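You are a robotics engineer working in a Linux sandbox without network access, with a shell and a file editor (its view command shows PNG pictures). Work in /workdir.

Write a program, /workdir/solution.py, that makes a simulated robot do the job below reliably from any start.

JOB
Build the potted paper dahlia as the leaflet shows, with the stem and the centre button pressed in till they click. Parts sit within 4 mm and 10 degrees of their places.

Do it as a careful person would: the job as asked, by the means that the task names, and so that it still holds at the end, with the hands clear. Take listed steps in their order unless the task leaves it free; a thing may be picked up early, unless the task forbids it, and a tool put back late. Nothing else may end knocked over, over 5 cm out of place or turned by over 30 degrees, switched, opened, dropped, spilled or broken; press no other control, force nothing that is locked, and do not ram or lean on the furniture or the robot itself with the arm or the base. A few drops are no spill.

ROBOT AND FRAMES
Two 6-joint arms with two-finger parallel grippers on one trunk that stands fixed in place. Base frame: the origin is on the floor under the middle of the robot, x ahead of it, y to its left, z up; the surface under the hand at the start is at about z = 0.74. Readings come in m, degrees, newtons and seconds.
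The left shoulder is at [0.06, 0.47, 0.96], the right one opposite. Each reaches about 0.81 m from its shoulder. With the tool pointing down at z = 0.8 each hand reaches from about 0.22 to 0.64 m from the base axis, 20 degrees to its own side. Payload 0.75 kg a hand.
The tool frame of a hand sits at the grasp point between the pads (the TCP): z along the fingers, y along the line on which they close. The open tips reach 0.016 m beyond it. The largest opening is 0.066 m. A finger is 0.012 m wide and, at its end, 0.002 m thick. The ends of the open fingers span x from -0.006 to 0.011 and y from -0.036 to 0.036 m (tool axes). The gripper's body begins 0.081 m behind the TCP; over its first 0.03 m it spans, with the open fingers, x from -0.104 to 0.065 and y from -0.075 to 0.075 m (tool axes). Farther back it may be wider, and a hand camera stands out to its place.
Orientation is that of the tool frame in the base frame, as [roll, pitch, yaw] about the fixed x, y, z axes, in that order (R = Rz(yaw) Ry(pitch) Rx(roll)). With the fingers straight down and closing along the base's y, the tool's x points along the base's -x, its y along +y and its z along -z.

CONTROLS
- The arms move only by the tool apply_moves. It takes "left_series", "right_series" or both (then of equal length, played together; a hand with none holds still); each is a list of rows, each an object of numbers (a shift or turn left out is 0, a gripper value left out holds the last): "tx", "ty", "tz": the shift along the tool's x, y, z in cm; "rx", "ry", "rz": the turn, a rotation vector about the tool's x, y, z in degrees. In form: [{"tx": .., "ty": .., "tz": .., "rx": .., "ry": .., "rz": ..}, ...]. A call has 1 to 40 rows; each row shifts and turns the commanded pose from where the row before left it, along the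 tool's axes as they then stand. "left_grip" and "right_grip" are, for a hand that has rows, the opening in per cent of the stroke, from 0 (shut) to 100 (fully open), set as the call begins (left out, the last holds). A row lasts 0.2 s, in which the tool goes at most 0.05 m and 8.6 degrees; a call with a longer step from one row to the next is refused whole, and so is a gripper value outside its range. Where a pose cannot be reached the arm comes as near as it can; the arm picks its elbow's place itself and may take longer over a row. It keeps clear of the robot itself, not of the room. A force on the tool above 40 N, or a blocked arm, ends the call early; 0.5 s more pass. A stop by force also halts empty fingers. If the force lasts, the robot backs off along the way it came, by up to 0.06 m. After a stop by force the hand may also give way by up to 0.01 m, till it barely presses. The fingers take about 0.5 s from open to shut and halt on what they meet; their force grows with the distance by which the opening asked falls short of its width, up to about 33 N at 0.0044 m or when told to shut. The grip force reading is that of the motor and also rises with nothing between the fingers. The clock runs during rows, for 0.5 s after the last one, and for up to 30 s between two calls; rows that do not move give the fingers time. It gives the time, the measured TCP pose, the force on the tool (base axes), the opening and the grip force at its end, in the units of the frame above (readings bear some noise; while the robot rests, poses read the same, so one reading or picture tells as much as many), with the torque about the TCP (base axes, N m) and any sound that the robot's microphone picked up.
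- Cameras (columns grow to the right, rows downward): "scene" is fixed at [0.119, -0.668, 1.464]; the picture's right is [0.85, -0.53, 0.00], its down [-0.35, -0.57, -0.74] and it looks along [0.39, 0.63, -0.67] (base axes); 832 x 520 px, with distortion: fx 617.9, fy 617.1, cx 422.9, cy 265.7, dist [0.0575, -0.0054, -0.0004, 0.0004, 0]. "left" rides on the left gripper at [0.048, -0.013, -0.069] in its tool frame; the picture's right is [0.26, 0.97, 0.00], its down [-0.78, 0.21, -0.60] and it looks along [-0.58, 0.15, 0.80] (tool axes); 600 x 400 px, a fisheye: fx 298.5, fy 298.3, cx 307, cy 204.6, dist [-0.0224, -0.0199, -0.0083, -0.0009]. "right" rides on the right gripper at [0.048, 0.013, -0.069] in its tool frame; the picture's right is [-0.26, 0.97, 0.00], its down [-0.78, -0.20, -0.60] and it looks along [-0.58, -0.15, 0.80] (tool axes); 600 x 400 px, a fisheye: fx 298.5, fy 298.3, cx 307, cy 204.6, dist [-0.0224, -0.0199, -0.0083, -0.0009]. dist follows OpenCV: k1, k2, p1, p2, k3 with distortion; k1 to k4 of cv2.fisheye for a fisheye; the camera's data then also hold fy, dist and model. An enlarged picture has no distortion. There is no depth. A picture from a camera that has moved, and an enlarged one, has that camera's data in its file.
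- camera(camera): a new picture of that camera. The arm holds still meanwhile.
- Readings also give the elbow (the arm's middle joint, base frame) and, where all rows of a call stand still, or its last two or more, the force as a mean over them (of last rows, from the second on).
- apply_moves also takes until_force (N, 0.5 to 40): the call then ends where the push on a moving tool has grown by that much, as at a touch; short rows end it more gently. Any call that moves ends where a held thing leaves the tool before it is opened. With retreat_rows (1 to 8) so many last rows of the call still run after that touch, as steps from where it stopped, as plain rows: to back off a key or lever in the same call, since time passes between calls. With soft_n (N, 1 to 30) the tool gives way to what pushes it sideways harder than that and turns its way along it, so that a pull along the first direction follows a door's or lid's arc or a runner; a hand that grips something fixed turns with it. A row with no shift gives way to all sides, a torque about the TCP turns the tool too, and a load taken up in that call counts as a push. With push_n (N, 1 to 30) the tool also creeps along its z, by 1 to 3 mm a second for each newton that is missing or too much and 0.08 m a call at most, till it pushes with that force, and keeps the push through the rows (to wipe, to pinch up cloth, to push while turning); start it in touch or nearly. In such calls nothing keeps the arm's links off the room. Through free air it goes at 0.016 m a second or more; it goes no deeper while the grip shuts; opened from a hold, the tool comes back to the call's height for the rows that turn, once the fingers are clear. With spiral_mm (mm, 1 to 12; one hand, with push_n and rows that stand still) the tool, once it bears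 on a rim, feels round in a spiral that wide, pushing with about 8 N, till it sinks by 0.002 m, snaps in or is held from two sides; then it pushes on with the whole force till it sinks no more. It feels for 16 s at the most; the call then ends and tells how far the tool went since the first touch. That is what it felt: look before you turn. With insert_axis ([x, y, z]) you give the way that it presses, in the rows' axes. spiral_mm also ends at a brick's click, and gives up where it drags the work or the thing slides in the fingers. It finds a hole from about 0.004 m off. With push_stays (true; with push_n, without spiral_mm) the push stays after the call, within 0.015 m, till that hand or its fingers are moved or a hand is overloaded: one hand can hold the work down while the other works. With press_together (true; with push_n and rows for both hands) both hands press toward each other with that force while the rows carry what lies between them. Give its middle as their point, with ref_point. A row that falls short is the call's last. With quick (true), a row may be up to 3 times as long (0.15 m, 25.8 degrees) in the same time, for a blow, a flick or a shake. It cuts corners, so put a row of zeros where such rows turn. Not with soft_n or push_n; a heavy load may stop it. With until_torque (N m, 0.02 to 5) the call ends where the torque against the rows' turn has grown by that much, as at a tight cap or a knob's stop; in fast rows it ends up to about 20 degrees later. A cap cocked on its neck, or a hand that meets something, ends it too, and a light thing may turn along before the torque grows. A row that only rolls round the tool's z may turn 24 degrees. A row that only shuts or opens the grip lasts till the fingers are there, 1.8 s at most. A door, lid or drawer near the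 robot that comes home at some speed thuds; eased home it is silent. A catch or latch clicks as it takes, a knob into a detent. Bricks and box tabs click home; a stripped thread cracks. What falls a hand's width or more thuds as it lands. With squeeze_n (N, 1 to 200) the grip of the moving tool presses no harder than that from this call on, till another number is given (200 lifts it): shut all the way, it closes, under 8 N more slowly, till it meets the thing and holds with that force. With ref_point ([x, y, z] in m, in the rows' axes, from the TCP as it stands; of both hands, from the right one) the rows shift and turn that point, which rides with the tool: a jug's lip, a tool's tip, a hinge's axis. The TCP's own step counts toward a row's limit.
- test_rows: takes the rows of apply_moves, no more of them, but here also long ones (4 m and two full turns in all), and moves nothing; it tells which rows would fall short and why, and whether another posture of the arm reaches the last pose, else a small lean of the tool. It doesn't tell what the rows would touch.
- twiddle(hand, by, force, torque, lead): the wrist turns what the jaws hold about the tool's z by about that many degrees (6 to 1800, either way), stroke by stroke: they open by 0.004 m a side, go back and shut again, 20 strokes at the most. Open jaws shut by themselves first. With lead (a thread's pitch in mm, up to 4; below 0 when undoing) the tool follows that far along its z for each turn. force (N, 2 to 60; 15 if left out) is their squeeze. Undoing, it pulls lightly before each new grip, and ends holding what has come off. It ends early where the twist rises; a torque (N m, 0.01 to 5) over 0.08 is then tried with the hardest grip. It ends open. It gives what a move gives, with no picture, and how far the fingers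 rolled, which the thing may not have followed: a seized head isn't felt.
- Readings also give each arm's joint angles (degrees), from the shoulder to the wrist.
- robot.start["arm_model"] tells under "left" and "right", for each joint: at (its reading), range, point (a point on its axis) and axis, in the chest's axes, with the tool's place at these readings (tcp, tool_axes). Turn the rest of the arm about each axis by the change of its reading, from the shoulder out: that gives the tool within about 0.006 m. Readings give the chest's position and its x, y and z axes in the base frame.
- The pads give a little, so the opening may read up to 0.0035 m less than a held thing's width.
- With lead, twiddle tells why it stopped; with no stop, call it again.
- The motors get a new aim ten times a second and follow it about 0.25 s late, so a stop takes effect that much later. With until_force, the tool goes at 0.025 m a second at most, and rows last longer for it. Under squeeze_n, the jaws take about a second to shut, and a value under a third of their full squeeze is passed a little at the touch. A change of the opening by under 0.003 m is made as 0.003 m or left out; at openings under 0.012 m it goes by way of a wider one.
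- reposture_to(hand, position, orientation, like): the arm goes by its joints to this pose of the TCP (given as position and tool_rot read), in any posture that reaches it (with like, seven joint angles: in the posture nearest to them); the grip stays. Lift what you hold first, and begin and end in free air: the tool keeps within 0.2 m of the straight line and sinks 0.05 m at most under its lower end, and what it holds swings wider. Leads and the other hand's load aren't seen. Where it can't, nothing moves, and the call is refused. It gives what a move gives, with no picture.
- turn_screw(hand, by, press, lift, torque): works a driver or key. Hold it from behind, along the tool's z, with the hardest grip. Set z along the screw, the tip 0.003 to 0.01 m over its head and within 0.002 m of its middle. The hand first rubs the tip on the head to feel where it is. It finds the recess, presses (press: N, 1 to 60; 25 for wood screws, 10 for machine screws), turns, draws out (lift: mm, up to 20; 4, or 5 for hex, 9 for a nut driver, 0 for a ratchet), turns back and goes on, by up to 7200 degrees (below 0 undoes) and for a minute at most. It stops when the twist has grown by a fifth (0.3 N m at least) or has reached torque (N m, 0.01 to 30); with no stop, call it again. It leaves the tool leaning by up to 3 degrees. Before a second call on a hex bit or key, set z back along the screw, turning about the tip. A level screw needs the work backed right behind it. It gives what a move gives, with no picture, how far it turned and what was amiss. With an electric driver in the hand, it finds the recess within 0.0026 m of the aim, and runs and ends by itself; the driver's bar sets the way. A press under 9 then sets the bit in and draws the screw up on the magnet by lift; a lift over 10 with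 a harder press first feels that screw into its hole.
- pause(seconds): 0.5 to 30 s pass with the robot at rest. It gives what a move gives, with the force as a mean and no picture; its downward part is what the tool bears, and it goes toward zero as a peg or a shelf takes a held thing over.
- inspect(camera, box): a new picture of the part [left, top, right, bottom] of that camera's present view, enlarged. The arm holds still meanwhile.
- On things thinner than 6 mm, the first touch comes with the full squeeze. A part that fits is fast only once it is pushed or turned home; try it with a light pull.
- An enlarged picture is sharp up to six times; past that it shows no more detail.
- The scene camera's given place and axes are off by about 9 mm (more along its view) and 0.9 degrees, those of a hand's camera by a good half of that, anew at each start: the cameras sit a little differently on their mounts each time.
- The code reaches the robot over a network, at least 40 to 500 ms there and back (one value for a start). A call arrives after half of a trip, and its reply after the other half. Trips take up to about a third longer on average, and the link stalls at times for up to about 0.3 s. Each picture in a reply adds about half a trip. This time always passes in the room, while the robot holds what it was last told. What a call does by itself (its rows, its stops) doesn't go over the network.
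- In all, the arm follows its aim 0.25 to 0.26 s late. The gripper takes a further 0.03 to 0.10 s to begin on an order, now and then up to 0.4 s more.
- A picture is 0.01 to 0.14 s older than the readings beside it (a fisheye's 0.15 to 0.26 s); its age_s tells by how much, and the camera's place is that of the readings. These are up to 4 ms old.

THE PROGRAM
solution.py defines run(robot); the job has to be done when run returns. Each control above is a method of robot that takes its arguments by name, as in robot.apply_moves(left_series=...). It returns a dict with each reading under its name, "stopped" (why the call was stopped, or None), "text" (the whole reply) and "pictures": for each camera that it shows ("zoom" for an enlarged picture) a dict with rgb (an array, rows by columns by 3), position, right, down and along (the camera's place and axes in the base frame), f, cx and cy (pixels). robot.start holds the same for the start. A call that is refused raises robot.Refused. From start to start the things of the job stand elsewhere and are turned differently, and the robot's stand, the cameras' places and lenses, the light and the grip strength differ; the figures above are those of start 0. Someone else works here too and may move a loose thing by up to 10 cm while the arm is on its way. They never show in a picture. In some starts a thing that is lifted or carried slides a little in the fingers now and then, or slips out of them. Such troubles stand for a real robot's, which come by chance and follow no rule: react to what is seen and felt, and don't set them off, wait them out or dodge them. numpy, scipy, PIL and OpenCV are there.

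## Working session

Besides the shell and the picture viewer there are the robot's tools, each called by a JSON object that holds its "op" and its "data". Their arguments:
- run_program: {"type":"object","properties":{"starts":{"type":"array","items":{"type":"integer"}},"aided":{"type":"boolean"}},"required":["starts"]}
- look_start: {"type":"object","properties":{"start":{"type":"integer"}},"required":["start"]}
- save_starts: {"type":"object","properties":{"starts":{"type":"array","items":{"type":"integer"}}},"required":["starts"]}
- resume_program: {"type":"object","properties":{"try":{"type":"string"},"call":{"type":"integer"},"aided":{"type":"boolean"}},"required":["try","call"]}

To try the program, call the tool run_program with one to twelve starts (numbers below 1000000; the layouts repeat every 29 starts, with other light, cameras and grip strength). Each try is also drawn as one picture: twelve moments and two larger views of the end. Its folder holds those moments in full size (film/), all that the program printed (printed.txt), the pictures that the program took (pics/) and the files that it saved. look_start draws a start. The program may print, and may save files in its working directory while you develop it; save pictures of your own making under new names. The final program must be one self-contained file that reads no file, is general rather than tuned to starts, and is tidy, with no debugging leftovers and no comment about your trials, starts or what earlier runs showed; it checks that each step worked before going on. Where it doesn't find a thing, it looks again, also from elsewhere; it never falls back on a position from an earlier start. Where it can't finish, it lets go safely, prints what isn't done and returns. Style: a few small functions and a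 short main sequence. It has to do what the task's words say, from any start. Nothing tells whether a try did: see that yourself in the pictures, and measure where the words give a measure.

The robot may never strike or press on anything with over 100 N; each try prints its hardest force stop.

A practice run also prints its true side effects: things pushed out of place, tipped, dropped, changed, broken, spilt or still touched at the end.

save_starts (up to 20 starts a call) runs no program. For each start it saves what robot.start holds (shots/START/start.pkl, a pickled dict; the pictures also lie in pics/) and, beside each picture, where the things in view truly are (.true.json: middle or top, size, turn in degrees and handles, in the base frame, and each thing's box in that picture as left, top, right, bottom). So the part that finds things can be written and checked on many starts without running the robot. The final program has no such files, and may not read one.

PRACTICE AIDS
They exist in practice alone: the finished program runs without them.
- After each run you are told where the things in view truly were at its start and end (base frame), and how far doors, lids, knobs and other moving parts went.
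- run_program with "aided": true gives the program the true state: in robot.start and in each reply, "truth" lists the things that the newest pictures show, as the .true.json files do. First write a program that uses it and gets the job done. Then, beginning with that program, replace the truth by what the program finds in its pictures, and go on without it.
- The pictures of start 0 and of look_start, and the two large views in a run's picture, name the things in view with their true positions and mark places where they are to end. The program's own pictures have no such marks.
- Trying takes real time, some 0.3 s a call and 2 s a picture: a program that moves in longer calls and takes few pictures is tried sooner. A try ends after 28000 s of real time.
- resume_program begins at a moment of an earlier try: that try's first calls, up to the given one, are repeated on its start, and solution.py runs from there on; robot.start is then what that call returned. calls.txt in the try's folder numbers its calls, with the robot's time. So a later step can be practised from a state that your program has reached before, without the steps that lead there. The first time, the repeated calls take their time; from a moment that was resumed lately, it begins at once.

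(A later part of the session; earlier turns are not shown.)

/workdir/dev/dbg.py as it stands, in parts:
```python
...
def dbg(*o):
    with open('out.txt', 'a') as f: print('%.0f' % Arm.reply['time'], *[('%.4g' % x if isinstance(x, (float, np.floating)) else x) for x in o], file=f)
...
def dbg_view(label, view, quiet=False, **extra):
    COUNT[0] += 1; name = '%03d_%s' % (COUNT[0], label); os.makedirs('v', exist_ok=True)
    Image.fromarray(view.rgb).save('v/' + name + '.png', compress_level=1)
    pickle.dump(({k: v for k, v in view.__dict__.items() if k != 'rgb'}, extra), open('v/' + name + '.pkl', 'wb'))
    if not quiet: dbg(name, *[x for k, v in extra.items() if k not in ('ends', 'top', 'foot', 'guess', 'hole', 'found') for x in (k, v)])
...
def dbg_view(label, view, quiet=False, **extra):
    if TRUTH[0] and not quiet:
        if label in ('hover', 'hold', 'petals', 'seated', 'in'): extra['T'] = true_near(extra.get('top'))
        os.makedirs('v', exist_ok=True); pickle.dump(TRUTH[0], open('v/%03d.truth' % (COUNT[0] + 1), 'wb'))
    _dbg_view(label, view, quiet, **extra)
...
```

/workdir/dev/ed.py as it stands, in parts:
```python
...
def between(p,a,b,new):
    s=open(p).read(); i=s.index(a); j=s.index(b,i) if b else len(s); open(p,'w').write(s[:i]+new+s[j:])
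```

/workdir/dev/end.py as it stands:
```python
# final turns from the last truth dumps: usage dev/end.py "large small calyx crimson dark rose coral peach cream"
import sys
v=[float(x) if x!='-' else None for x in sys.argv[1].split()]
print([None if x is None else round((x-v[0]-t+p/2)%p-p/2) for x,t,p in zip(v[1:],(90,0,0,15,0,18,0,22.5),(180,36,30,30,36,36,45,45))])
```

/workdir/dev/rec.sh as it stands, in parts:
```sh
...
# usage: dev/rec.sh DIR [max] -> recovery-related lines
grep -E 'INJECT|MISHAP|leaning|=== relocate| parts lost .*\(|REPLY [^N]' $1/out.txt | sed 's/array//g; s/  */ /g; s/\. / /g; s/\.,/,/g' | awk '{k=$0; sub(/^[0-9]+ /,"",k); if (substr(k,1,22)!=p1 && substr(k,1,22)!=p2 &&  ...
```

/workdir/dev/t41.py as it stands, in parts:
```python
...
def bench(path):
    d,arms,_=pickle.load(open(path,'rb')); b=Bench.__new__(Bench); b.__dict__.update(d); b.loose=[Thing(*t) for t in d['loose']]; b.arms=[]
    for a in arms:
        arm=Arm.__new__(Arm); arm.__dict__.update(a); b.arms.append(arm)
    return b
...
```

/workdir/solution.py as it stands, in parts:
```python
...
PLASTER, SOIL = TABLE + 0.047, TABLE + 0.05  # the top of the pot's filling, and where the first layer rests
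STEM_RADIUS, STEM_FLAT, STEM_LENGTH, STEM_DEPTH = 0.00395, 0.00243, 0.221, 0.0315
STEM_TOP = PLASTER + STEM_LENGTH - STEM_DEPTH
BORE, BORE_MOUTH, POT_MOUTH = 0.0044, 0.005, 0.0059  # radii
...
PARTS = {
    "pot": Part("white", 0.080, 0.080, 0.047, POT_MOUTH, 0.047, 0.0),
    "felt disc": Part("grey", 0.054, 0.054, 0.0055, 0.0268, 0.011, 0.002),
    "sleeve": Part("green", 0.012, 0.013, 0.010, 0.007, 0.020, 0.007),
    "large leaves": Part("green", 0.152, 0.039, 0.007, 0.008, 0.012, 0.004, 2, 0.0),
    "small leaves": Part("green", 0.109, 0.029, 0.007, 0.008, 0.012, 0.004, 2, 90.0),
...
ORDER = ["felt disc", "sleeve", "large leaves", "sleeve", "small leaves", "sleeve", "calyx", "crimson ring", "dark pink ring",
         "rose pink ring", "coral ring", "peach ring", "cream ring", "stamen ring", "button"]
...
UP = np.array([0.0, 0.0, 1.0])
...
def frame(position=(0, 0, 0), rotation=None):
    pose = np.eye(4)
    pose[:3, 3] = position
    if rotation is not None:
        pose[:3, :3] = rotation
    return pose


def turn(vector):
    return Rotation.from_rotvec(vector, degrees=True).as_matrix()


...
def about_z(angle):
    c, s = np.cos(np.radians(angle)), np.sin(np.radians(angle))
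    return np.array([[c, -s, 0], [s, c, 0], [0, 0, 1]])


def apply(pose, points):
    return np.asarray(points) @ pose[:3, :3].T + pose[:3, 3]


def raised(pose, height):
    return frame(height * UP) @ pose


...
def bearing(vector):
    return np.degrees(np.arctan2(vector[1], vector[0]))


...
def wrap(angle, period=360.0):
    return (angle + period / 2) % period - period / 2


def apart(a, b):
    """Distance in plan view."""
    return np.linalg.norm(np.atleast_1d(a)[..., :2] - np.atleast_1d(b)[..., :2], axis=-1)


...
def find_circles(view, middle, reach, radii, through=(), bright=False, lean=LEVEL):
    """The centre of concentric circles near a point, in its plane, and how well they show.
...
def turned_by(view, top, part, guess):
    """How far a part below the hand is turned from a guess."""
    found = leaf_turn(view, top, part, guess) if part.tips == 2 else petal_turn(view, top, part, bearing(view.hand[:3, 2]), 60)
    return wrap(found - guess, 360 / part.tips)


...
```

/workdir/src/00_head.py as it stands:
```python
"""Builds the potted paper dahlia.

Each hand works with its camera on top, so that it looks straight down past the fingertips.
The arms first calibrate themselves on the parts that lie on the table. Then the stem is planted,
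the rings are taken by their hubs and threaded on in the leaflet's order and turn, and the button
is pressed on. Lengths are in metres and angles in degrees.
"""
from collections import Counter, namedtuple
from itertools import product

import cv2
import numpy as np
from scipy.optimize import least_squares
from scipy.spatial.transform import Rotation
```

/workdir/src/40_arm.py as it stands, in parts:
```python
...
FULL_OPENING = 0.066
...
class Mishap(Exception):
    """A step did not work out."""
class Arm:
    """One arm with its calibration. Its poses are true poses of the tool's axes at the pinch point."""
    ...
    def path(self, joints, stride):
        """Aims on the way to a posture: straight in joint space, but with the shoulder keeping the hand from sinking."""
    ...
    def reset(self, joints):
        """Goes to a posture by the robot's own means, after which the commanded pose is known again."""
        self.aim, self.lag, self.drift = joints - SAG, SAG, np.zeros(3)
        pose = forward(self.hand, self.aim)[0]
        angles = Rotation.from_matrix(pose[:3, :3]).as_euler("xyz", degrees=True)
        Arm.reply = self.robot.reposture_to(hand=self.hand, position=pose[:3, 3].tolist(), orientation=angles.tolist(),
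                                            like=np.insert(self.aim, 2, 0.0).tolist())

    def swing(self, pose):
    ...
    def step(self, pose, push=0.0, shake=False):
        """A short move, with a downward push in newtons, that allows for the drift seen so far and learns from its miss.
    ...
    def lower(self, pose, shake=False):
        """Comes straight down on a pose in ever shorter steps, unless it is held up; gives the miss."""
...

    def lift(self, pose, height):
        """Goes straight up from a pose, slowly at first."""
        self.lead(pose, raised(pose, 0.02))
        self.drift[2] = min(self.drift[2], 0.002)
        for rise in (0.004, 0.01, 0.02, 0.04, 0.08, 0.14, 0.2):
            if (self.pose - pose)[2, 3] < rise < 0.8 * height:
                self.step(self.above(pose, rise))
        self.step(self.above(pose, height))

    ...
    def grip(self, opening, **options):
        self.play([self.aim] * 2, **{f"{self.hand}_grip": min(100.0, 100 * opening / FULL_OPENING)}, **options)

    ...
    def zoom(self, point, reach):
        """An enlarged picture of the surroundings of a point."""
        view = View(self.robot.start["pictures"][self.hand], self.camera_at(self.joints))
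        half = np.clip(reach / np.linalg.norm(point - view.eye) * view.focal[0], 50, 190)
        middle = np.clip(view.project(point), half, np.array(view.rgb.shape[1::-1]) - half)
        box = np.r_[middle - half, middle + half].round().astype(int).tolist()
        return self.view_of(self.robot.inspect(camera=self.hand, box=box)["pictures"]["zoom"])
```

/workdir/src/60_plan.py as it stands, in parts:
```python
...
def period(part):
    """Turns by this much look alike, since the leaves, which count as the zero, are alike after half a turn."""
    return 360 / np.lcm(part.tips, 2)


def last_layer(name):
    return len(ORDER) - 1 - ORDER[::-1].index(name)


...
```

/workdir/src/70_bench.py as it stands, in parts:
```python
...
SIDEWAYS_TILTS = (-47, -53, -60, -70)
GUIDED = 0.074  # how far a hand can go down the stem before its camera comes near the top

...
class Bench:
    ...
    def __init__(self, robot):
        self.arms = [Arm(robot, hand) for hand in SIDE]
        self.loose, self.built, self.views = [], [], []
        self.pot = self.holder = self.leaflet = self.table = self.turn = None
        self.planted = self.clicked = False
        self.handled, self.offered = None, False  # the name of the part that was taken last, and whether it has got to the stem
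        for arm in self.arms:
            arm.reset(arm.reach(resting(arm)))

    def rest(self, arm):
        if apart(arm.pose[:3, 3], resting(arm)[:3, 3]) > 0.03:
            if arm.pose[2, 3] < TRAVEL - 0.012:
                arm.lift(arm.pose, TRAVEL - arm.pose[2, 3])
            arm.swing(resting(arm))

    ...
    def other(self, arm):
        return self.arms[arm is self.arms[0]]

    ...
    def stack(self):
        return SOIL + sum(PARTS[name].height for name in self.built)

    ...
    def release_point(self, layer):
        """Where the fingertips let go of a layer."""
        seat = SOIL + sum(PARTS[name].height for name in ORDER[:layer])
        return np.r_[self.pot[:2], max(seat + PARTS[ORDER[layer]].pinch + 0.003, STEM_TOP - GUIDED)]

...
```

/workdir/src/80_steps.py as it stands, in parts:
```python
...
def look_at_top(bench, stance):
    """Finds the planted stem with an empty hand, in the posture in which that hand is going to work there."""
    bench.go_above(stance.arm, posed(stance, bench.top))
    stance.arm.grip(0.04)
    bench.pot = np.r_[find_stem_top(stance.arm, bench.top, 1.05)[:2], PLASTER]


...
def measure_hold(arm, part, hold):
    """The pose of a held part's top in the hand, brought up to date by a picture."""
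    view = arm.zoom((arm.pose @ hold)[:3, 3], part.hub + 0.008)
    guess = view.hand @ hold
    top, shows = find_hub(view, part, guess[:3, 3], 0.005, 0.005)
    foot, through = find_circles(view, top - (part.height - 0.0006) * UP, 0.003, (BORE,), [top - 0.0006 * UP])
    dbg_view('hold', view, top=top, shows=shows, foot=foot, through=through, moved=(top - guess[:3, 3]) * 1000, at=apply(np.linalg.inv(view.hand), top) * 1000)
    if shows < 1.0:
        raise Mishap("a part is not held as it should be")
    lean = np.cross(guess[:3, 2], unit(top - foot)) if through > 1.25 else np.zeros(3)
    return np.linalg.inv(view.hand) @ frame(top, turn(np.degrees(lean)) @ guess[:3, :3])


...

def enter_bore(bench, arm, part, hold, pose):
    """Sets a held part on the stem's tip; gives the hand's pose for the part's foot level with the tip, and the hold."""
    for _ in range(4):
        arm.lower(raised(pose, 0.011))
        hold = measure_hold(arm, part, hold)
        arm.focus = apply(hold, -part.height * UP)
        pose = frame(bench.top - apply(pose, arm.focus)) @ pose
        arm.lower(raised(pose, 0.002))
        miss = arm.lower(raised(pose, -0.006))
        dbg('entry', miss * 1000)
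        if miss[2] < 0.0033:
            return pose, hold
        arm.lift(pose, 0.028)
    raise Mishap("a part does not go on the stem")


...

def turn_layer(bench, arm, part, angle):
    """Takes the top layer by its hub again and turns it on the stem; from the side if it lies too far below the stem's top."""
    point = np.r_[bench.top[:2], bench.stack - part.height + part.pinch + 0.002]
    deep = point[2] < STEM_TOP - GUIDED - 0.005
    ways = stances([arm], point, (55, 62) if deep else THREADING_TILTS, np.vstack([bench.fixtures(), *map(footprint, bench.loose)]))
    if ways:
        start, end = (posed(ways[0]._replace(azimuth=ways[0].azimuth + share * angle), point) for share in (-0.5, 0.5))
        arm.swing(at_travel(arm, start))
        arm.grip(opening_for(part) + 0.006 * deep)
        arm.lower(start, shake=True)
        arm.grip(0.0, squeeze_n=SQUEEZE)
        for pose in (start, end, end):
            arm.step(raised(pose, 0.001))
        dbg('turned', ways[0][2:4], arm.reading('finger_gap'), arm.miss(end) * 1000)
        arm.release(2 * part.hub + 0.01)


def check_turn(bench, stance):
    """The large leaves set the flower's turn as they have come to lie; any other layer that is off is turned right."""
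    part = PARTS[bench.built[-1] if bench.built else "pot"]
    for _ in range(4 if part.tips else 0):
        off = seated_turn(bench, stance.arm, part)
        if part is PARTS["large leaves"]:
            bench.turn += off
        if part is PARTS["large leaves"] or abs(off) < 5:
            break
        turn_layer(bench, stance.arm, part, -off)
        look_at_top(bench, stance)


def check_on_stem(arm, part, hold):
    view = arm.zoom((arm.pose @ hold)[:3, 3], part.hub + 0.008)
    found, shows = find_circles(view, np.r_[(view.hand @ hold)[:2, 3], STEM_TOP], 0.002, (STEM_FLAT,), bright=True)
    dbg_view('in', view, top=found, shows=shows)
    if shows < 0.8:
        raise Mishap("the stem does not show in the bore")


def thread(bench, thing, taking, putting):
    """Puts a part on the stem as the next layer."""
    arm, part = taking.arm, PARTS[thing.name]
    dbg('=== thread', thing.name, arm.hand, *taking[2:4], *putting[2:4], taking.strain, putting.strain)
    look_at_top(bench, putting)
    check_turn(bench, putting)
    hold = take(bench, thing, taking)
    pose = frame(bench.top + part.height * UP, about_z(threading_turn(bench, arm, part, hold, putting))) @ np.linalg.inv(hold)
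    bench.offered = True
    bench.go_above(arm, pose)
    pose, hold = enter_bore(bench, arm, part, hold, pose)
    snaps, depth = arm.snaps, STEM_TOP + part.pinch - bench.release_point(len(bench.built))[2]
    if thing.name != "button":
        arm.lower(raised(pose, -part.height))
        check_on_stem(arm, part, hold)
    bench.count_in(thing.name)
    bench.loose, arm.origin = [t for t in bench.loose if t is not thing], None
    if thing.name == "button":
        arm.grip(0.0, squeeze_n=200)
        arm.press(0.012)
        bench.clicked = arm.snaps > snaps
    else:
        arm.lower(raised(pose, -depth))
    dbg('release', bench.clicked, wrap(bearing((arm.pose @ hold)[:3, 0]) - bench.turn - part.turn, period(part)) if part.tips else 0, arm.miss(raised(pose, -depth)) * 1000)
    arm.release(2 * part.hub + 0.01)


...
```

View /workdir/view/a.png

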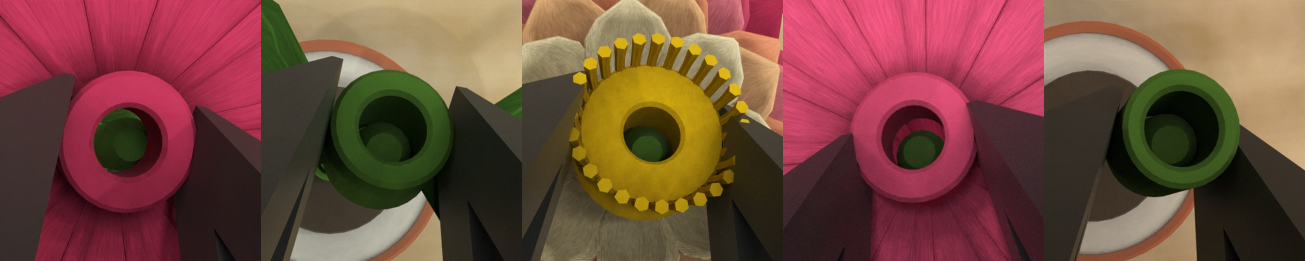

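```bash
cd /workdir && python - <<'E'
import sys; sys.path.insert(0,'dev'); from ed import *
sub('src/40_arm.py',
('''        Arm.reply = self.robot.reposture_to(hand=self.hand, position=pose[:3, 3].tolist(), orientation=angles.tolist(),
                                            like=np.insert(self.aim, 2, 0.0).tolist())
''','''        with suppress(self.robot.Refused):  # so close to the other arm, the next move has to make do without
            Arm.reply = self.robot.reposture_to(hand=self.hand, position=pose[:3, 3].tolist(), orientation=angles.tolist(),
                                                like=np.insert(self.aim, 2, 0.0).tolist())
'''),
('''    def lift(self, pose, height):''','''    def settle(self, pose):
        """Comes down on a pose and corrects until it misses it by little in plan view."""
        self.lower(pose, shake=True)
        for _ in range(4):
            if apart(self.miss(pose), (0, 0)) > 0.0007:
                self.step(pose, shake=True)

    def lift(self, pose, height):'''))
sub('src/00_head.py',('from itertools','from contextlib import suppress\nfrom itertools'))
sub('src/70_bench.py',('GUIDED = 0.074','GUIDED = 0.085'),
('''        for arm in self.arms:
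            arm.grip(FULL_OPENING)
            for lookout''','''        for arm in self.arms:
            self.rest(self.other(arm))
            arm.grip(FULL_OPENING)
            for lookout'''))
sub('src/80_steps.py',
('''top - (part.height - 0.0006) * UP, 0.003, (BORE,)''','''top - (part.height - 0.0006) * guess[:3, 2], 0.0035, (BORE,)'''))
between('src/80_steps.py','def enter_bore(','def turn_layer(','''def upright_on(point, pose, hold):
    """The hand's pose for a held part's top level at a point, turned as it is in that pose."""
    return frame(point, about_z(bearing((pose @ hold)[:3, 0]))) @ np.linalg.inv(hold)


def is_on_stem(arm, part, hold, pose):
    """Whether a part that has taken the stem's tip slides on until the tip shows at the top of its bore."""
    if arm.lower(raised(pose, -part.height))[2] > 0.0045:
        return False
    view = arm.zoom((arm.pose @ hold)[:3, 3], part.hub + 0.008)
    found, shows = find_circles(view, np.r_[(view.hand @ hold)[:2, 3], STEM_TOP], 0.002, (STEM_FLAT,), bright=True)
    dbg_view('in', view, top=found, shows=shows)
    return shows > 1.2


def enter_bore(bench, arm, part, hold, pose):
    """Sets a held part on the stem's tip; gives the hand's pose for the part's foot level with the tip, and the hold."""
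    for _ in range(5):
        arm.lower(raised(pose, 0.011))
        hold = measure_hold(arm, part, hold)
        arm.focus = apply(hold, -part.height * UP)
        if apart((pose @ hold)[:3, 2], (0, 0)) > 0.06:
            dbg('cocked', (pose @ hold)[:3, 2] * 57)
            pose = upright_on(bench.top + part.height * UP, pose, hold)
            arm.step(raised(pose, 0.025))
        pose = frame(bench.top - apply(pose, arm.focus)) @ pose
        arm.settle(raised(pose, 0.004))
        miss = arm.lower(raised(pose, -0.006), shake=True)
        dbg('entry', miss * 1000)
        if miss[2] < 0.0033 and (part is PARTS["button"] or is_on_stem(arm, part, hold, pose)):
            return pose, hold
        arm.lift(pose, 0.028)
    raise Mishap("a part does not go on the stem")


def seated_turn(bench, arm, layer):
    """How far a layer is turned from the leaflet's turn."""
    part, top = PARTS[ORDER[layer]], np.r_[bench.pot[:2], seat_height(layer + 1)]
    arm.grip(FULL_OPENING)
    view = arm.zoom(top, 0.6 * part.length)
    off = wrap(turned_by(view, top, part, bench.turn + part.turn), period(part))
    dbg_view('seated', view, top=top, name=ORDER[layer], turn=bench.turn + part.turn, off=off)
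    return off


''')
between('src/80_steps.py','def check_turn(','def thread(','''def check_turn(bench, stance):
    """The large leaves set the flower's turn for as long as they show; a top layer that is off is turned right."""
    layer, leaves = len(bench.built) - 1, ORDER.index("large leaves")
    for _ in range(4 if layer >= leaves else 0):
        part = PARTS[ORDER[layer]]
        if layer < ORDER.index("crimson ring"):
            bench.turn += seated_turn(bench, stance.arm, leaves)
        off = seated_turn(bench, stance.arm, layer) if part.tips and layer > leaves else 0.0
        if abs(off) < 6:
            break
        turn_layer(bench, stance.arm, part, -off)
        look_at_top(bench, stance)


''')
sub('src/80_steps.py',('''    if thing.name != "button":
        arm.lower(raised(pose, -part.height))
        check_on_stem(arm, part, hold)
''',''))
sub('src/60_plan.py',('def last_layer(name):','''def seat_height(layer):
    return SOIL + sum(PARTS[name].height for name in ORDER[:layer])


def last_layer(name):'''))
sub('src/70_bench.py',('        return SOIL + sum(PARTS[name].height for name in self.built)','        return seat_height(len(self.built))'),
('''        seat = SOIL + sum(PARTS[name].height for name in ORDER[:layer])
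        return np.r_[self.pot[:2], max(seat + PARTS''','''        return np.r_[self.pot[:2], max(seat_height(layer) + PARTS'''))
E
dev/build.sh dev/dbg.py dev/e19.py && grep -n "def thread" -A26 solution.py | tail -22
```

```text
1535-    check_turn(bench, putting)
1536-    hold = take(bench, thing, taking)
1537-    pose = frame(bench.top + part.height * UP, about_z(threading_turn(bench, arm, part, hold, putting))) @ np.linalg.inv(hold)
1538-    bench.offered = True
1539-    bench.go_above(arm, pose)
1540-    pose, hold = enter_bore(bench, arm, part, hold, pose)
1541-    snaps, depth = arm.snaps, STEM_TOP + part.pinch - bench.release_point(len(bench.built))[2]
1542-    bench.count_in(thing.name)
1543-    bench.loose, arm.origin = [t for t in bench.loose if t is not thing], None
1544-    if thing.name == "button":
1545-        arm.grip(0.0, squeeze_n=200)
1546-        arm.press(0.012)
1547-        bench.clicked = arm.snaps > snaps
1548-    else:
1549-        arm.lower(raised(pose, -depth))
1550-    dbg('release', bench.clicked, wrap(bearing((arm.pose @ hold)[:3, 0]) - bench.turn - part.turn, period(part)) if part.tips else 0, arm.miss(raised(pose, -depth)) * 1000)
1551-    arm.release(2 * part.hub + 0.01)
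1552-
1553-
1554-def add_layer(bench):
1555-    thing, route = bench.next_part()
1556-    if route:
```

```bash
cd /workdir && ls runs | sed 's/.*start//' | sort -n | uniq | tr '\n' ' '
```

```text
0 1 2 3 4 5 6 7 8 9 11 12 13 15 
```

{"op": "run_program", "data": {"starts": [29,31,33,35,36,37,41,42], "aided": true}}

```text
start 29: the program ran to its end; ended at 2463 s after 1796 calls; force stops 0; side effects: none; picture: runs/033_start29/film.png
truly, at the start (base frame, m): weighted clay pot middle [0.351, -0.052, 0.765], turned -2.0 degrees; felt soil disc middle [0.247, -0.132, 0.745], turned 86.0 degrees; stem sleeve middle [0.457, 0.013, 0.75], turned -96.0 degrees; large leaf pair middle [0.528, 0.186, 0.746], turned 98.0 degrees; stem sleeve middle [0.548, -0.19, 0.75], turned 26.0 degrees; small leaf pair middle [0.447, -0.303, 0.746], turned -60.0 degrees; stem sleeve middle [0.431, 0.137, 0.75], turned 134.0 degrees; star calyx middle [0.284, 0.098, 0.746], turned -65.0 degrees; crimson petal ring middle [0.257, 0.244, 0.745], turned 74.0 degrees; dark pink petal ring middle [0.595, -0.333, 0.746], turned -95.0 degrees; rose pink petal ring middle [0.242, -0.28, 0.748], turned -51.0 degrees; coral petal ring middle [0.43, 0.212, 0.749], turned -1.0 degrees; peach petal ring middle [0.472, -0.137, 0.749], turned 12.0 degrees; cream petal ring middle [0.376, 0.116, 0.749], turned -10.0 degrees; stamen ring middle [0.255, -0.017, 0.745], turned -139.0 degrees; flower stem middle [0.529, 0.032, 0.858], turned 12.0 degrees
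truly, at the end (base frame, m): weighted clay pot middle [0.351, -0.052, 0.765], turned -2.0 degrees; felt soil disc middle [0.351, -0.051, 0.795], turned 51.0 degrees; stem sleeve middle [0.352, -0.052, 0.843], turned -84.0 degrees; large leaf pair middle [0.351, -0.051, 0.827], turned 86.0 degrees; small leaf pair middle [0.351, -0.052, 0.858], turned -16.0 degrees; stem sleeve middle [0.352, -0.052, 0.874], turned 139.0 degrees; crimson petal ring middle [0.351, -0.052, 0.901], turned 67.0 degrees; dark pink petal ring middle [0.351, -0.052, 0.912], turned -68.0 degrees; rose pink petal ring middle [0.351, -0.052, 0.924], turned -113.0 degrees; coral petal ring middle [0.351, -0.052, 0.935], turned -23.0 degrees; peach petal ring middle [0.351, -0.052, 0.945], turned -23.0 degrees; cream petal ring middle [0.352, -0.052, 0.955], turned -11.0 degrees; stamen ring middle [0.351, -0.052, 0.961], turned -133.0 degrees; flower stem middle [0.351, -0.052, 0.866], turned -15.0 degrees; centre button middle [0.351, -0.052, 0.978], turned 84.0 degrees; blue mould lid middle [0.545, -0.44, 0.747], turned -88.0 degrees
Starting over, because the left arm was stopped.
The dahlia is built.

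start 31: the program ran to its end; ended at 3157 s after 1895 calls; force stops 0; side effects: none; picture: runs/033_start31/film.png
truly, at the start (base frame, m): weighted clay pot middle [0.509, 0.08, 0.765], turned 152.0 degrees; felt soil disc middle [0.324, -0.068, 0.745], turned -105.0 degrees; stem sleeve middle [0.318, 0.073, 0.75], turned -15.0 degrees; large leaf pair middle [0.475, 0.186, 0.746], turned 5.0 degrees; stem sleeve middle [0.299, 0.162, 0.75], turned 168.0 degrees; small leaf pair middle [0.469, -0.155, 0.746], turned -122.0 degrees; stem sleeve middle [0.354, 0.026, 0.75], turned -41.0 degrees; star calyx middle [0.607, 0.278, 0.746], turned -97.0 degrees; crimson petal ring middle [0.344, 0.32, 0.745], turned -101.0 degrees; dark pink petal ring middle [0.61, -0.178, 0.746], turned 134.0 degrees; rose pink petal ring middle [0.341, -0.178, 0.748], turned -28.0 degrees; coral petal ring middle [0.498, 0.292, 0.749], turned 83.0 degrees; peach petal ring middle [0.581, -0.048, 0.749], turned 8.0 degrees; cream petal ring middle [0.617, 0.052, 0.749], turned -164.0 degrees; stamen ring middle [0.48, -0.058, 0.745], turned 177.0 degrees; flower stem middle [0.633, 0.142, 0.858], turned -22.0 degrees
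truly, at the end (base frame, m): weighted clay pot middle [0.514, 0.097, 0.765], turned 155.0 degrees; felt soil disc middle [0.514, 0.097, 0.795], turned -64.0 degrees; stem sleeve middle [0.514, 0.097, 0.811], turned 26.0 degrees; large leaf pair middle [0.515, 0.097, 0.827], turned -13.0 degrees; stem sleeve middle [0.515, 0.097, 0.843], turned -156.0 degrees; small leaf pair middle [0.515, 0.097, 0.858], turned -105.0 degrees; crimson petal ring middle [0.515, 0.097, 0.901], turned -89.0 degrees; dark pink petal ring middle [0.515, 0.097, 0.913], turned -159.0 degrees; rose pink petal ring middle [0.515, 0.097, 0.924], turned -20.0 degrees; coral petal ring middle [0.514, 0.097, 0.935], turned 36.0 degrees; peach petal ring middle [0.514, 0.097, 0.946], turned 70.0 degrees; cream petal ring middle [0.616, -0.013, 0.749], turned -127.0 degrees; stamen ring middle [0.48, -0.058, 0.745], turned 177.0 degrees; flower stem middle [0.514, 0.097, 0.866], turned -25.0 degrees; centre button middle [0.392, 0.125, 0.749], turned -16.0 degrees
Starting over, because the fingers missed the cream ring.
Starting over, because the felt disc is not in its place.
Starting over, because the left arm was stopped.
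Starting over, because the stem's top is not in its place.
Not done: stamen ring, button.

start 33: the program ran to its end; ended at 1987 s after 1546 calls; force stops 0; side effects: none; picture: runs/033_start33/film.png
truly, at the start (base frame, m): weighted clay pot middle [0.446, -0.053, 0.765], turned 145.0 degrees; felt soil disc middle [0.271, -0.159, 0.745], turned -90.0 degrees; stem sleeve middle [0.328, -0.109, 0.75], turned -50.0 degrees; large leaf pair middle [0.572, 0.188, 0.746], turned -88.0 degrees; stem sleeve middle [0.415, 0.121, 0.75], turned 163.0 degrees; small leaf pair middle [0.394, -0.231, 0.746], turned -88.0 degrees; stem sleeve middle [0.292, 0.011, 0.75], turned 58.0 degrees; star calyx middle [0.292, 0.081, 0.746], turned -65.0 degrees; crimson petal ring middle [0.289, 0.195, 0.745], turned -89.0 degrees; dark pink petal ring middle [0.523, -0.282, 0.746], turned -160.0 degrees; rose pink petal ring middle [0.303, -0.315, 0.748], turned -9.0 degrees; coral petal ring middle [0.472, 0.239, 0.749], turned 24.0 degrees; peach petal ring middle [0.565, -0.124, 0.749], turned -96.0 degrees; cream petal ring middle [0.474, 0.11, 0.749], turned -89.0 degrees; stamen ring middle [0.598, -0.026, 0.745], turned 154.0 degrees; flower stem middle [0.581, 0.05, 0.858], turned 3.0 degrees
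truly, at the end (base frame, m): weighted clay pot middle [0.445, -0.053, 0.765], turned 145.0 degrees; felt soil disc middle [0.446, -0.054, 0.795], turned -123.0 degrees; stem sleeve middle [0.446, -0.053, 0.811], turned -72.0 degrees; large leaf pair middle [0.445, -0.053, 0.827], turned -135.0 degrees; stem sleeve middle [0.445, -0.053, 0.874], turned 138.0 degrees; small leaf pair middle [0.445, -0.053, 0.858], turned -45.0 degrees; stem sleeve middle [0.445, -0.053, 0.843], turned 42.0 degrees; crimson petal ring middle [0.445, -0.053, 0.901], turned -45.0 degrees; dark pink petal ring middle [0.445, -0.053, 0.912], turned -150.0 degrees; rose pink petal ring middle [0.445, -0.053, 0.924], turned -27.0 degrees; coral petal ring middle [0.446, -0.053, 0.935], turned -46.0 degrees; peach petal ring middle [0.446, -0.053, 0.945], turned -91.0 degrees; cream petal ring middle [0.445, -0.053, 0.955], turned -74.0 degrees; stamen ring middle [0.446, -0.053, 0.961], turned -154.0 degrees; flower stem middle [0.445, -0.053, 0.866], turned -8.0 degrees; centre button middle [0.445, -0.053, 0.978], turned -12.0 degrees
Starting over, because the stamen ring is not in its place.
The dahlia is built.

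start 35: the program ran to its end; ended at 1933 s after 1439 calls; force stops 0; side effects: none; picture: runs/033_start35/film.png
truly, at the start (base frame, m): weighted clay pot middle [0.445, -0.025, 0.765], turned -90.0 degrees; felt soil disc middle [0.271, 0.013, 0.745], turned -118.0 degrees; stem sleeve middle [0.363, -0.083, 0.75], turned 3.0 degrees; large leaf pair middle [0.595, 0.241, 0.746], turned 82.0 degrees; stem sleeve middle [0.481, 0.064, 0.75], turned 131.0 degrees; small leaf pair middle [0.416, -0.275, 0.746], turned -90.0 degrees; stem sleeve middle [0.55, -0.091, 0.75], turned 114.0 degrees; star calyx middle [0.327, 0.1, 0.746], turned -94.0 degrees; crimson petal ring middle [0.322, 0.208, 0.745], turned -86.0 degrees; dark pink petal ring middle [0.531, -0.266, 0.746], turned 17.0 degrees; rose pink petal ring middle [0.3, -0.26, 0.748], turned -158.0 degrees; coral petal ring middle [0.465, 0.134, 0.749], turned 1.0 degrees; peach petal ring middle [0.454, -0.135, 0.749], turned -123.0 degrees; cream petal ring middle [0.289, -0.098, 0.749], turned 142.0 degrees; stamen ring middle [0.354, 0.026, 0.745], turned -39.0 degrees; flower stem middle [0.556, 0.0, 0.858], turned -31.0 degrees
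truly, at the end (base frame, m): weighted clay pot middle [0.445, -0.024, 0.765], turned -90.0 degrees; felt soil disc middle [0.444, -0.024, 0.795], turned -150.0 degrees; stem sleeve middle [0.445, -0.024, 0.874], turned 8.0 degrees; large leaf pair middle [0.445, -0.024, 0.827], turned 45.0 degrees; stem sleeve middle [0.445, -0.024, 0.843], turned 127.0 degrees; small leaf pair middle [0.445, -0.024, 0.858], turned -45.0 degrees; stem sleeve middle [0.444, -0.024, 0.811], turned 125.0 degrees; crimson petal ring middle [0.445, -0.024, 0.901], turned -45.0 degrees; dark pink petal ring middle [0.445, -0.024, 0.912], turned 59.0 degrees; rose pink petal ring middle [0.445, -0.025, 0.924], turned -172.0 degrees; coral petal ring middle [0.444, -0.025, 0.935], turned 24.0 degrees; peach petal ring middle [0.445, -0.025, 0.945], turned -134.0 degrees; cream petal ring middle [0.444, -0.025, 0.955], turned 111.0 degrees; stamen ring middle [0.445, -0.024, 0.961], turned -44.0 degrees; flower stem middle [0.445, -0.024, 0.866], turned -31.0 degrees; centre button middle [0.445, -0.024, 0.978], turned 46.0 degrees
The dahlia is built.

start 36: the program ran to its end; ended at 2421 s after 1699 calls; force stops 0; side effects: none; picture: runs/033_start36/film.png
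truly, at the start (base frame, m): weighted clay pot middle [0.393, 0.154, 0.765], turned 0.0 degrees; felt soil disc middle [0.372, 0.054, 0.745], turned 22.0 degrees; stem sleeve middle [0.322, 0.123, 0.75], turned -172.0 degrees; large leaf pair middle [0.627, 0.358, 0.746], turned 97.0 degrees; stem sleeve middle [0.506, 0.246, 0.75], turned 100.0 degrees; small leaf pair middle [0.463, -0.04, 0.746], turned -89.0 degrees; stem sleeve middle [0.287, -0.146, 0.75], turned 12.0 degrees; star calyx middle [0.321, 0.31, 0.746], turned -112.0 degrees; crimson petal ring middle [0.344, 0.443, 0.745], turned -88.0 degrees; dark pink petal ring middle [0.578, -0.101, 0.746], turned 36.0 degrees; rose pink petal ring middle [0.366, -0.049, 0.748], turned -95.0 degrees; coral petal ring middle [0.476, 0.41, 0.749], turned -21.0 degrees; peach petal ring middle [0.63, 0.119, 0.749], turned 175.0 degrees; cream petal ring middle [0.409, 0.267, 0.749], turned -162.0 degrees; stamen ring middle [0.473, 0.191, 0.745], turned 135.0 degrees; flower stem middle [0.63, 0.22, 0.858], turned -12.0 degrees
truly, at the end (base frame, m): weighted clay pot middle [0.394, 0.154, 0.765], turned 0.0 degrees; felt soil disc middle [0.394, 0.154, 0.795], turned -3.0 degrees; stem sleeve middle [0.394, 0.154, 0.874], turned 160.0 degrees; large leaf pair middle [0.394, 0.154, 0.827], turned 60.0 degrees; stem sleeve middle [0.394, 0.154, 0.843], turned 97.0 degrees; small leaf pair middle [0.394, 0.154, 0.858], turned -27.0 degrees; stem sleeve middle [0.394, 0.154, 0.811], turned 26.0 degrees; crimson petal ring middle [0.394, 0.154, 0.901], turned -91.0 degrees; dark pink petal ring middle [0.394, 0.154, 0.912], turned 75.0 degrees; rose pink petal ring middle [0.394, 0.154, 0.924], turned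 -84.0 degrees; coral petal ring middle [0.394, 0.154, 0.935], turned -31.0 degrees; peach petal ring middle [0.394, 0.154, 0.945], turned 151.0 degrees; cream petal ring middle [0.394, 0.154, 0.955], turned -150.0 degrees; stamen ring middle [0.394, 0.154, 0.961], turned -171.0 degrees; flower stem middle [0.394, 0.154, 0.866], turned -31.0 degrees; centre button middle [0.394, 0.154, 0.978], turned 33.0 degrees
The dahlia is built.

start 37: the program ran to its end; ended at 2015 s after 1603 calls; force stops 0; side effects: none; picture: runs/033_start37/film.png
truly, at the start (base frame, m): weighted clay pot middle [0.38, 0.092, 0.765], turned 6.0 degrees; felt soil disc middle [0.371, -0.028, 0.745], turned -114.0 degrees; stem sleeve middle [0.473, 0.078, 0.75], turned -79.0 degrees; large leaf pair middle [0.622, 0.278, 0.746], turned -102.0 degrees; stem sleeve middle [0.302, 0.038, 0.75], turned 82.0 degrees; small leaf pair middle [0.5, -0.161, 0.746], turned -97.0 degrees; stem sleeve middle [0.298, -0.027, 0.75], turned -159.0 degrees; star calyx middle [0.523, 0.272, 0.746], turned 102.0 degrees; crimson petal ring middle [0.362, 0.319, 0.745], turned -103.0 degrees; dark pink petal ring middle [0.61, -0.141, 0.746], turned 10.0 degrees; rose pink petal ring middle [0.346, -0.16, 0.748], turned -47.0 degrees; coral petal ring middle [0.502, 0.379, 0.749], turned -177.0 degrees; peach petal ring middle [0.487, -0.006, 0.749], turned -87.0 degrees; cream petal ring middle [0.501, 0.139, 0.749], turned -156.0 degrees; stamen ring middle [0.568, 0.039, 0.745], turned 165.0 degrees; flower stem middle [0.673, 0.145, 0.858], turned -12.0 degrees
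truly, at the end (base frame, m): weighted clay pot middle [0.38, 0.092, 0.765], turned 5.0 degrees; felt soil disc middle [0.38, 0.093, 0.795], turned -129.0 degrees; stem sleeve middle [0.38, 0.093, 0.811], turned -51.0 degrees; large leaf pair middle [0.38, 0.093, 0.827], turned -122.0 degrees; stem sleeve middle [0.381, 0.092, 0.874], turned 64.0 degrees; small leaf pair middle [0.381, 0.092, 0.858], turned -38.0 degrees; stem sleeve middle [0.381, 0.093, 0.843], turned 179.0 degrees; star calyx middle [0.381, 0.095, 0.89], turned 85.0 degrees; crimson petal ring middle [0.381, 0.092, 0.901], turned -101.0 degrees; dark pink petal ring middle [0.381, 0.092, 0.913], turned 4.0 degrees; rose pink petal ring middle [0.381, 0.092, 0.924], turned -23.0 degrees; coral petal ring middle [0.381, 0.092, 0.935], turned 104.0 degrees; peach petal ring middle [0.381, 0.092, 0.945], turned -90.0 degrees; cream petal ring middle [0.381, 0.093, 0.955], turned -140.0 degrees; stamen ring middle [0.38, 0.093, 0.961], turned 160.0 degrees; flower stem middle [0.38, 0.092, 0.866], turned -35.0 degrees
Starting over, because the sleeve is not in its place.
The dahlia is built.

start 41: the program ran to its end; ended at 1798 s after 1580 calls; force stops 0; side effects: none; picture: runs/033_start41/film.png
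truly, at the start (base frame, m): weighted clay pot middle [0.422, -0.032, 0.765], turned 71.0 degrees; felt soil disc middle [0.299, -0.103, 0.745], turned 16.0 degrees; stem sleeve middle [0.296, 0.067, 0.75], turned -160.0 degrees; large leaf pair middle [0.534, 0.194, 0.746], turned -83.0 degrees; stem sleeve middle [0.529, -0.078, 0.75], turned 74.0 degrees; small leaf pair middle [0.389, -0.238, 0.746], turned -73.0 degrees; stem sleeve middle [0.474, 0.053, 0.75], turned 175.0 degrees; star calyx middle [0.217, -0.053, 0.746], turned -173.0 degrees; crimson petal ring middle [0.25, 0.197, 0.745], turned -110.0 degrees; dark pink petal ring middle [0.521, -0.325, 0.746], turned 158.0 degrees; rose pink petal ring middle [0.249, -0.23, 0.748], turned 160.0 degrees; coral petal ring middle [0.395, 0.244, 0.749], turned -170.0 degrees; peach petal ring middle [0.534, -0.152, 0.749], turned 168.0 degrees; cream petal ring middle [0.408, 0.147, 0.749], turned 16.0 degrees; stamen ring middle [0.364, -0.127, 0.745], turned 11.0 degrees; flower stem middle [0.557, 0.035, 0.858], turned 16.0 degrees
truly, at the end (base frame, m): weighted clay pot middle [0.422, -0.032, 0.765], turned 71.0 degrees; felt soil disc middle [0.422, -0.032, 0.795], turned 31.0 degrees; stem sleeve middle [0.422, -0.031, 0.874], turned 165.0 degrees; large leaf pair middle [0.422, -0.032, 0.827], turned -118.0 degrees; stem sleeve middle [0.422, -0.032, 0.843], turned 63.0 degrees; small leaf pair middle [0.422, -0.032, 0.858], turned -27.0 degrees; stem sleeve middle [0.422, -0.032, 0.811], turned -150.0 degrees; crimson petal ring middle [0.422, -0.032, 0.901], turned -58.0 degrees; dark pink petal ring middle [0.422, -0.032, 0.912], turned 167.0 degrees; rose pink petal ring middle [0.422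, -0.032, 0.924], turned 135.0 degrees; coral petal ring middle [0.422, -0.031, 0.935], turned 154.0 degrees; peach petal ring middle [0.422, -0.031, 0.945], turned 152.0 degrees; cream petal ring middle [0.422, -0.031, 0.955], turned 41.0 degrees; stamen ring middle [0.422, -0.032, 0.961], turned -32.0 degrees; flower stem middle [0.422, -0.032, 0.866], turned 22.0 degrees; centre button middle [0.422, -0.032, 0.978], turned -56.0 degrees
Starting over, because the rose pink ring is not in its place.
The dahlia is built.

start 42: the program ran to its end; ended at 2364 s after 1618 calls; force stops 0; side effects: none; picture: runs/033_start42/film.png
truly, at the start (base frame, m): weighted clay pot middle [0.477, 0.074, 0.765], turned -104.0 degrees; felt soil disc middle [0.302, 0.202, 0.745], turned 168.0 degrees; stem sleeve middle [0.3, -0.111, 0.75], turned 167.0 degrees; large leaf pair middle [0.603, 0.363, 0.746], turned 37.0 degrees; stem sleeve middle [0.568, 0.038, 0.75], turned 39.0 degrees; small leaf pair middle [0.404, -0.202, 0.746], turned -89.0 degrees; stem sleeve middle [0.383, 0.02, 0.75], turned 83.0 degrees; star calyx middle [0.575, 0.234, 0.746], turned -119.0 degrees; crimson petal ring middle [0.287, 0.322, 0.745], turned -89.0 degrees; dark pink petal ring middle [0.575, -0.189, 0.746], turned -14.0 degrees; rose pink petal ring middle [0.311, -0.197, 0.748], turned 103.0 degrees; coral petal ring middle [0.442, 0.317, 0.749], turned -89.0 degrees; peach petal ring middle [0.515, -0.052, 0.749], turned -32.0 degrees; cream petal ring middle [0.452, 0.203, 0.749], turned -143.0 degrees; stamen ring middle [0.605, -0.004, 0.745], turned 126.0 degrees; flower stem middle [0.609, 0.127, 0.858], turned 3.0 degrees
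truly, at the end (base frame, m): weighted clay pot middle [0.477, 0.075, 0.765], turned -105.0 degrees; felt soil disc middle [0.476, 0.075, 0.795], turned -130.0 degrees; stem sleeve middle [0.476, 0.075, 0.811], turned -175.0 degrees; large leaf pair middle [0.477, 0.075, 0.827], turned -16.0 degrees; stem sleeve middle [0.476, 0.075, 0.874], turned 139.0 degrees; small leaf pair middle [0.477, 0.075, 0.858], turned -107.0 degrees; stem sleeve middle [0.477, 0.075, 0.843], turned 101.0 degrees; crimson petal ring middle [0.477, 0.074, 0.901], turned -77.0 degrees; dark pink petal ring middle [0.477, 0.075, 0.912], turned -63.0 degrees; rose pink petal ring middle [0.477, 0.074, 0.924], turned 95.0 degrees; coral petal ring middle [0.477, 0.074, 0.935], turned -73.0 degrees; peach petal ring middle [0.477, 0.075, 0.945], turned -63.0 degrees; cream petal ring middle [0.477, 0.075, 0.955], turned -129.0 degrees; stamen ring middle [0.477, 0.075, 0.961], turned 132.0 degrees; flower stem middle [0.477, 0.075, 0.866], turned -2.0 degrees; centre button middle [0.477, 0.075, 0.978], turned 43.0 degrees
Starting over, because the left arm was stopped.
The dahlia is built.
```

```bash
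cd /workdir; ls runs/033_start29 runs/033_start29/film | tr '\n' ' '; echo; for v in "86 -16 - 67 -68 -113 -23 -23 -11" "-13 -105 - -89 -159 -20 36 70 -" "-135 -45 - -45 -150 -27 -46 -91 -74" "45 -45 - -45 59 -172 24 -134 111" "60 -27 - -91 75 -84 -31 151 -150" "-122 -38 85 -101 4 -23 104 -90 -140" "-118 -27 - -58 167 135 154 152 41" "-16 -107 - -77 -63 95 -73 -63 -129"; do python dev/end.py "$v"; done; for s in 29 37; do grep -E 'seated|turned|MISHAP|cocked|REPLY [^N]' runs/033_start$s/out.txt | sed 's/  */ /g; s/name //; s/T TRUE//; s/np.float64//' | cut -c1-120; echo; done
```

```text
runs/033_start29: calls.txt film film.png out.txt pics printed.txt solution.py state_1.pkl state_10.pkl state_11.pkl state_12.pkl state_13.pkl state_14.pkl state_15.pkl state_2.pkl state_3.pkl state_4.pkl state_5.pkl state_6.pkl state_7.pkl state_8.pkl state_9.pkl state_planted.pkl state_surveyed.pkl steps.txt v  runs/033_start29/film: 00_0s.png 01_54s.png 02_142s.png 03_228s.png 04_358s.png 05_544s.png 06_873s.png 07_1075s.png 08_1327s.png 09_1639s.png 10_2018s.png 11_2463s.png 
[-12, None, 11, 11, 17, 17, -19, 16]
[-2, None, 14, -11, -7, -5, -7, None]
[0, None, 0, 0, 0, -1, -1, -6]
[0, None, 0, -1, -1, -3, 1, -2]
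[3, None, -1, 0, 0, -1, 1, -8]
[-6, -9, -9, -9, -9, -8, -13, 4]
[1, None, 0, 0, 1, 2, 0, 2]
[-1, None, -1, -2, 3, -3, -2, 0]
707 044_seated large leaves turn 90 off 0  large [351 -52 827] yaw 90.0 tilt 0
825 050_seated large leaves turn 90 off 0  large [351 -51 827] yaw 90.0 tilt 0
936 057_seated large leaves turn 90 off 0  large [351 -51 827] yaw 90.0 tilt 0
937 058_seated small leaves turn 180 off -3  small [352 -52 859] yaw -3.0 tilt 0
1044 064_seated large leaves turn 90 off 0  large [351 -51 827] yaw 90.0 tilt 0
1151 071_seated large leaves turn 90 off 0  large [351 -51 827] yaw 90.0 tilt 0
1152 072_seated calyx turn 90 off 16.53  calyx [354 -53 891] yaw -34.0 tilt 0
1186 turned ((-31.68540926011307), 30) 0.0165 [-0.28 -0.94 -4.52]
1208 074_seated large leaves turn 90 off -1.5  large [351 -51 827] yaw 89.0 tilt 0
1210 075_seated calyx turn 88.5 off -6.426  calyx [353 -54 891] yaw -63.0 tilt 0
1243 turned ((-31.689070738696884), 30) 0.0162 [-1.21 0.64 -0.87]
1265 077_seated large leaves turn 88.5 off 0  large [351 -51 827] yaw 89.0 tilt 0
1267 078_seated calyx turn 88.5 off 3.944  calyx [353 -54 891] yaw -51.0 tilt 0
1377 085_seated crimson ring turn 88.5 off 0.05791  crimson [352 -52 901] yaw 89.0 tilt 0
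1482 092_seated dark pink ring turn 103.5 off 1.188  dark [351 -52 912] yaw -46.0 tilt 0
1593 099_seated rose pink ring turn 88.5 off -0.6029  rose [351 -52 924] yaw -91.0 tilt 0
1655 cocked [ 0.61 -3.63 56.88]
1704 106_seated coral ring turn 106.5 off 1.081  coral [351 -51 935] yaw 0.0 tilt 0
1807 113_seated peach ring turn 88.5 off -3.085  peach [351 -52 945] yaw -4.0 tilt 0
1868 cocked [-8.93 1.78 56.27]
1908 120_seated cream ring turn 111 off -22.33  cream [352 -51 955] yaw -2.0 tilt 0
1942 REPLY stopped in row 3 (left hand): the held thing left the tool; the commanded pose is now the measured one None
1944 MISHAP the left arm was stopped
2068 140_seated cream ring turn 111 off 22.24  cream [352 -52 955] yaw -2.0 tilt 0
2101 turned ((-31.695477696994445), 30) 0.0162 [ 0.33 -0.93 -0.87]
2122 142_seated cream ring turn 111 off 7.962  cream [352 -52 956] yaw -16.0 tilt 0
2155 turned ((-31.682434922401576), 30) 0.0162 [ 0.2 -1.6 -0.71]
2177 144_seated cream ring turn 111 off 6.589  cream [351 -52 956] yaw -16.0 tilt 0
2209 turned ((-31.691813717547063), 30) 0.0162 [-0.21 -1.05 -1.96]
2230 146_seated cream ring turn 111 off 7.031  cream [352 -52 956] yaw -17.0 tilt 0
2262 turned ((-31.688151405395807), 30) 0.0162 [ 0.63 -1.45 -0.75]

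627 043_seated large leaves turn 60 off 0  large [380 93 827] yaw -120.0 tilt 0
648 MISHAP the sleeve is not in its place
771 064_seated large leaves turn 60 off 0  large [380 93 827] yaw -120.0 tilt 0
878 070_seated large leaves turn 60 off 0  large [380 93 827] yaw -120.0 tilt 0
976 077_seated large leaves turn 60 off 0  large [380 93 827] yaw -120.0 tilt 0
978 078_seated small leaves turn 150 off -1.5  small [381 92 859] yaw -31.0 tilt 0
1086 084_seated large leaves turn 60 off 0  large [380 93 827] yaw -120.0 tilt 0
1184 091_seated large leaves turn 60 off 0  large [380 93 827] yaw -120.0 tilt 0
1186 092_seated calyx turn 60 off 2.164  calyx [380 95 891] yaw 95.0 tilt 0
1294 099_seated crimson ring turn 60 off -1.357  crimson [381 92 901] yaw -90.0 tilt 0
1404 106_seated dark pink ring turn 75 off -0.8825  dark [381 92 912] yaw 15.0 tilt 0
1501 113_seated rose pink ring turn 60 off 0.07995  rose [381 92 924] yaw -12.0 tilt 0
1600 120_seated coral ring turn 78 off 0.1216  coral [380 93 935] yaw 115.0 tilt 0
1705 127_seated peach ring turn 60 off -1.028  peach [380 93 945] yaw -76.0 tilt 0
1793 134_seated cream ring turn 82.5 off 18.8  cream [380 92 955] yaw -124.0 tilt 0
1825 turned ((-20.983022036315305), 30) 0.0163 [ 0.73 -0.35 -1.47]
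1844 136_seated cream ring turn 82.5 off 2.987  cream [381 93 956] yaw -140.0 tilt 0
```

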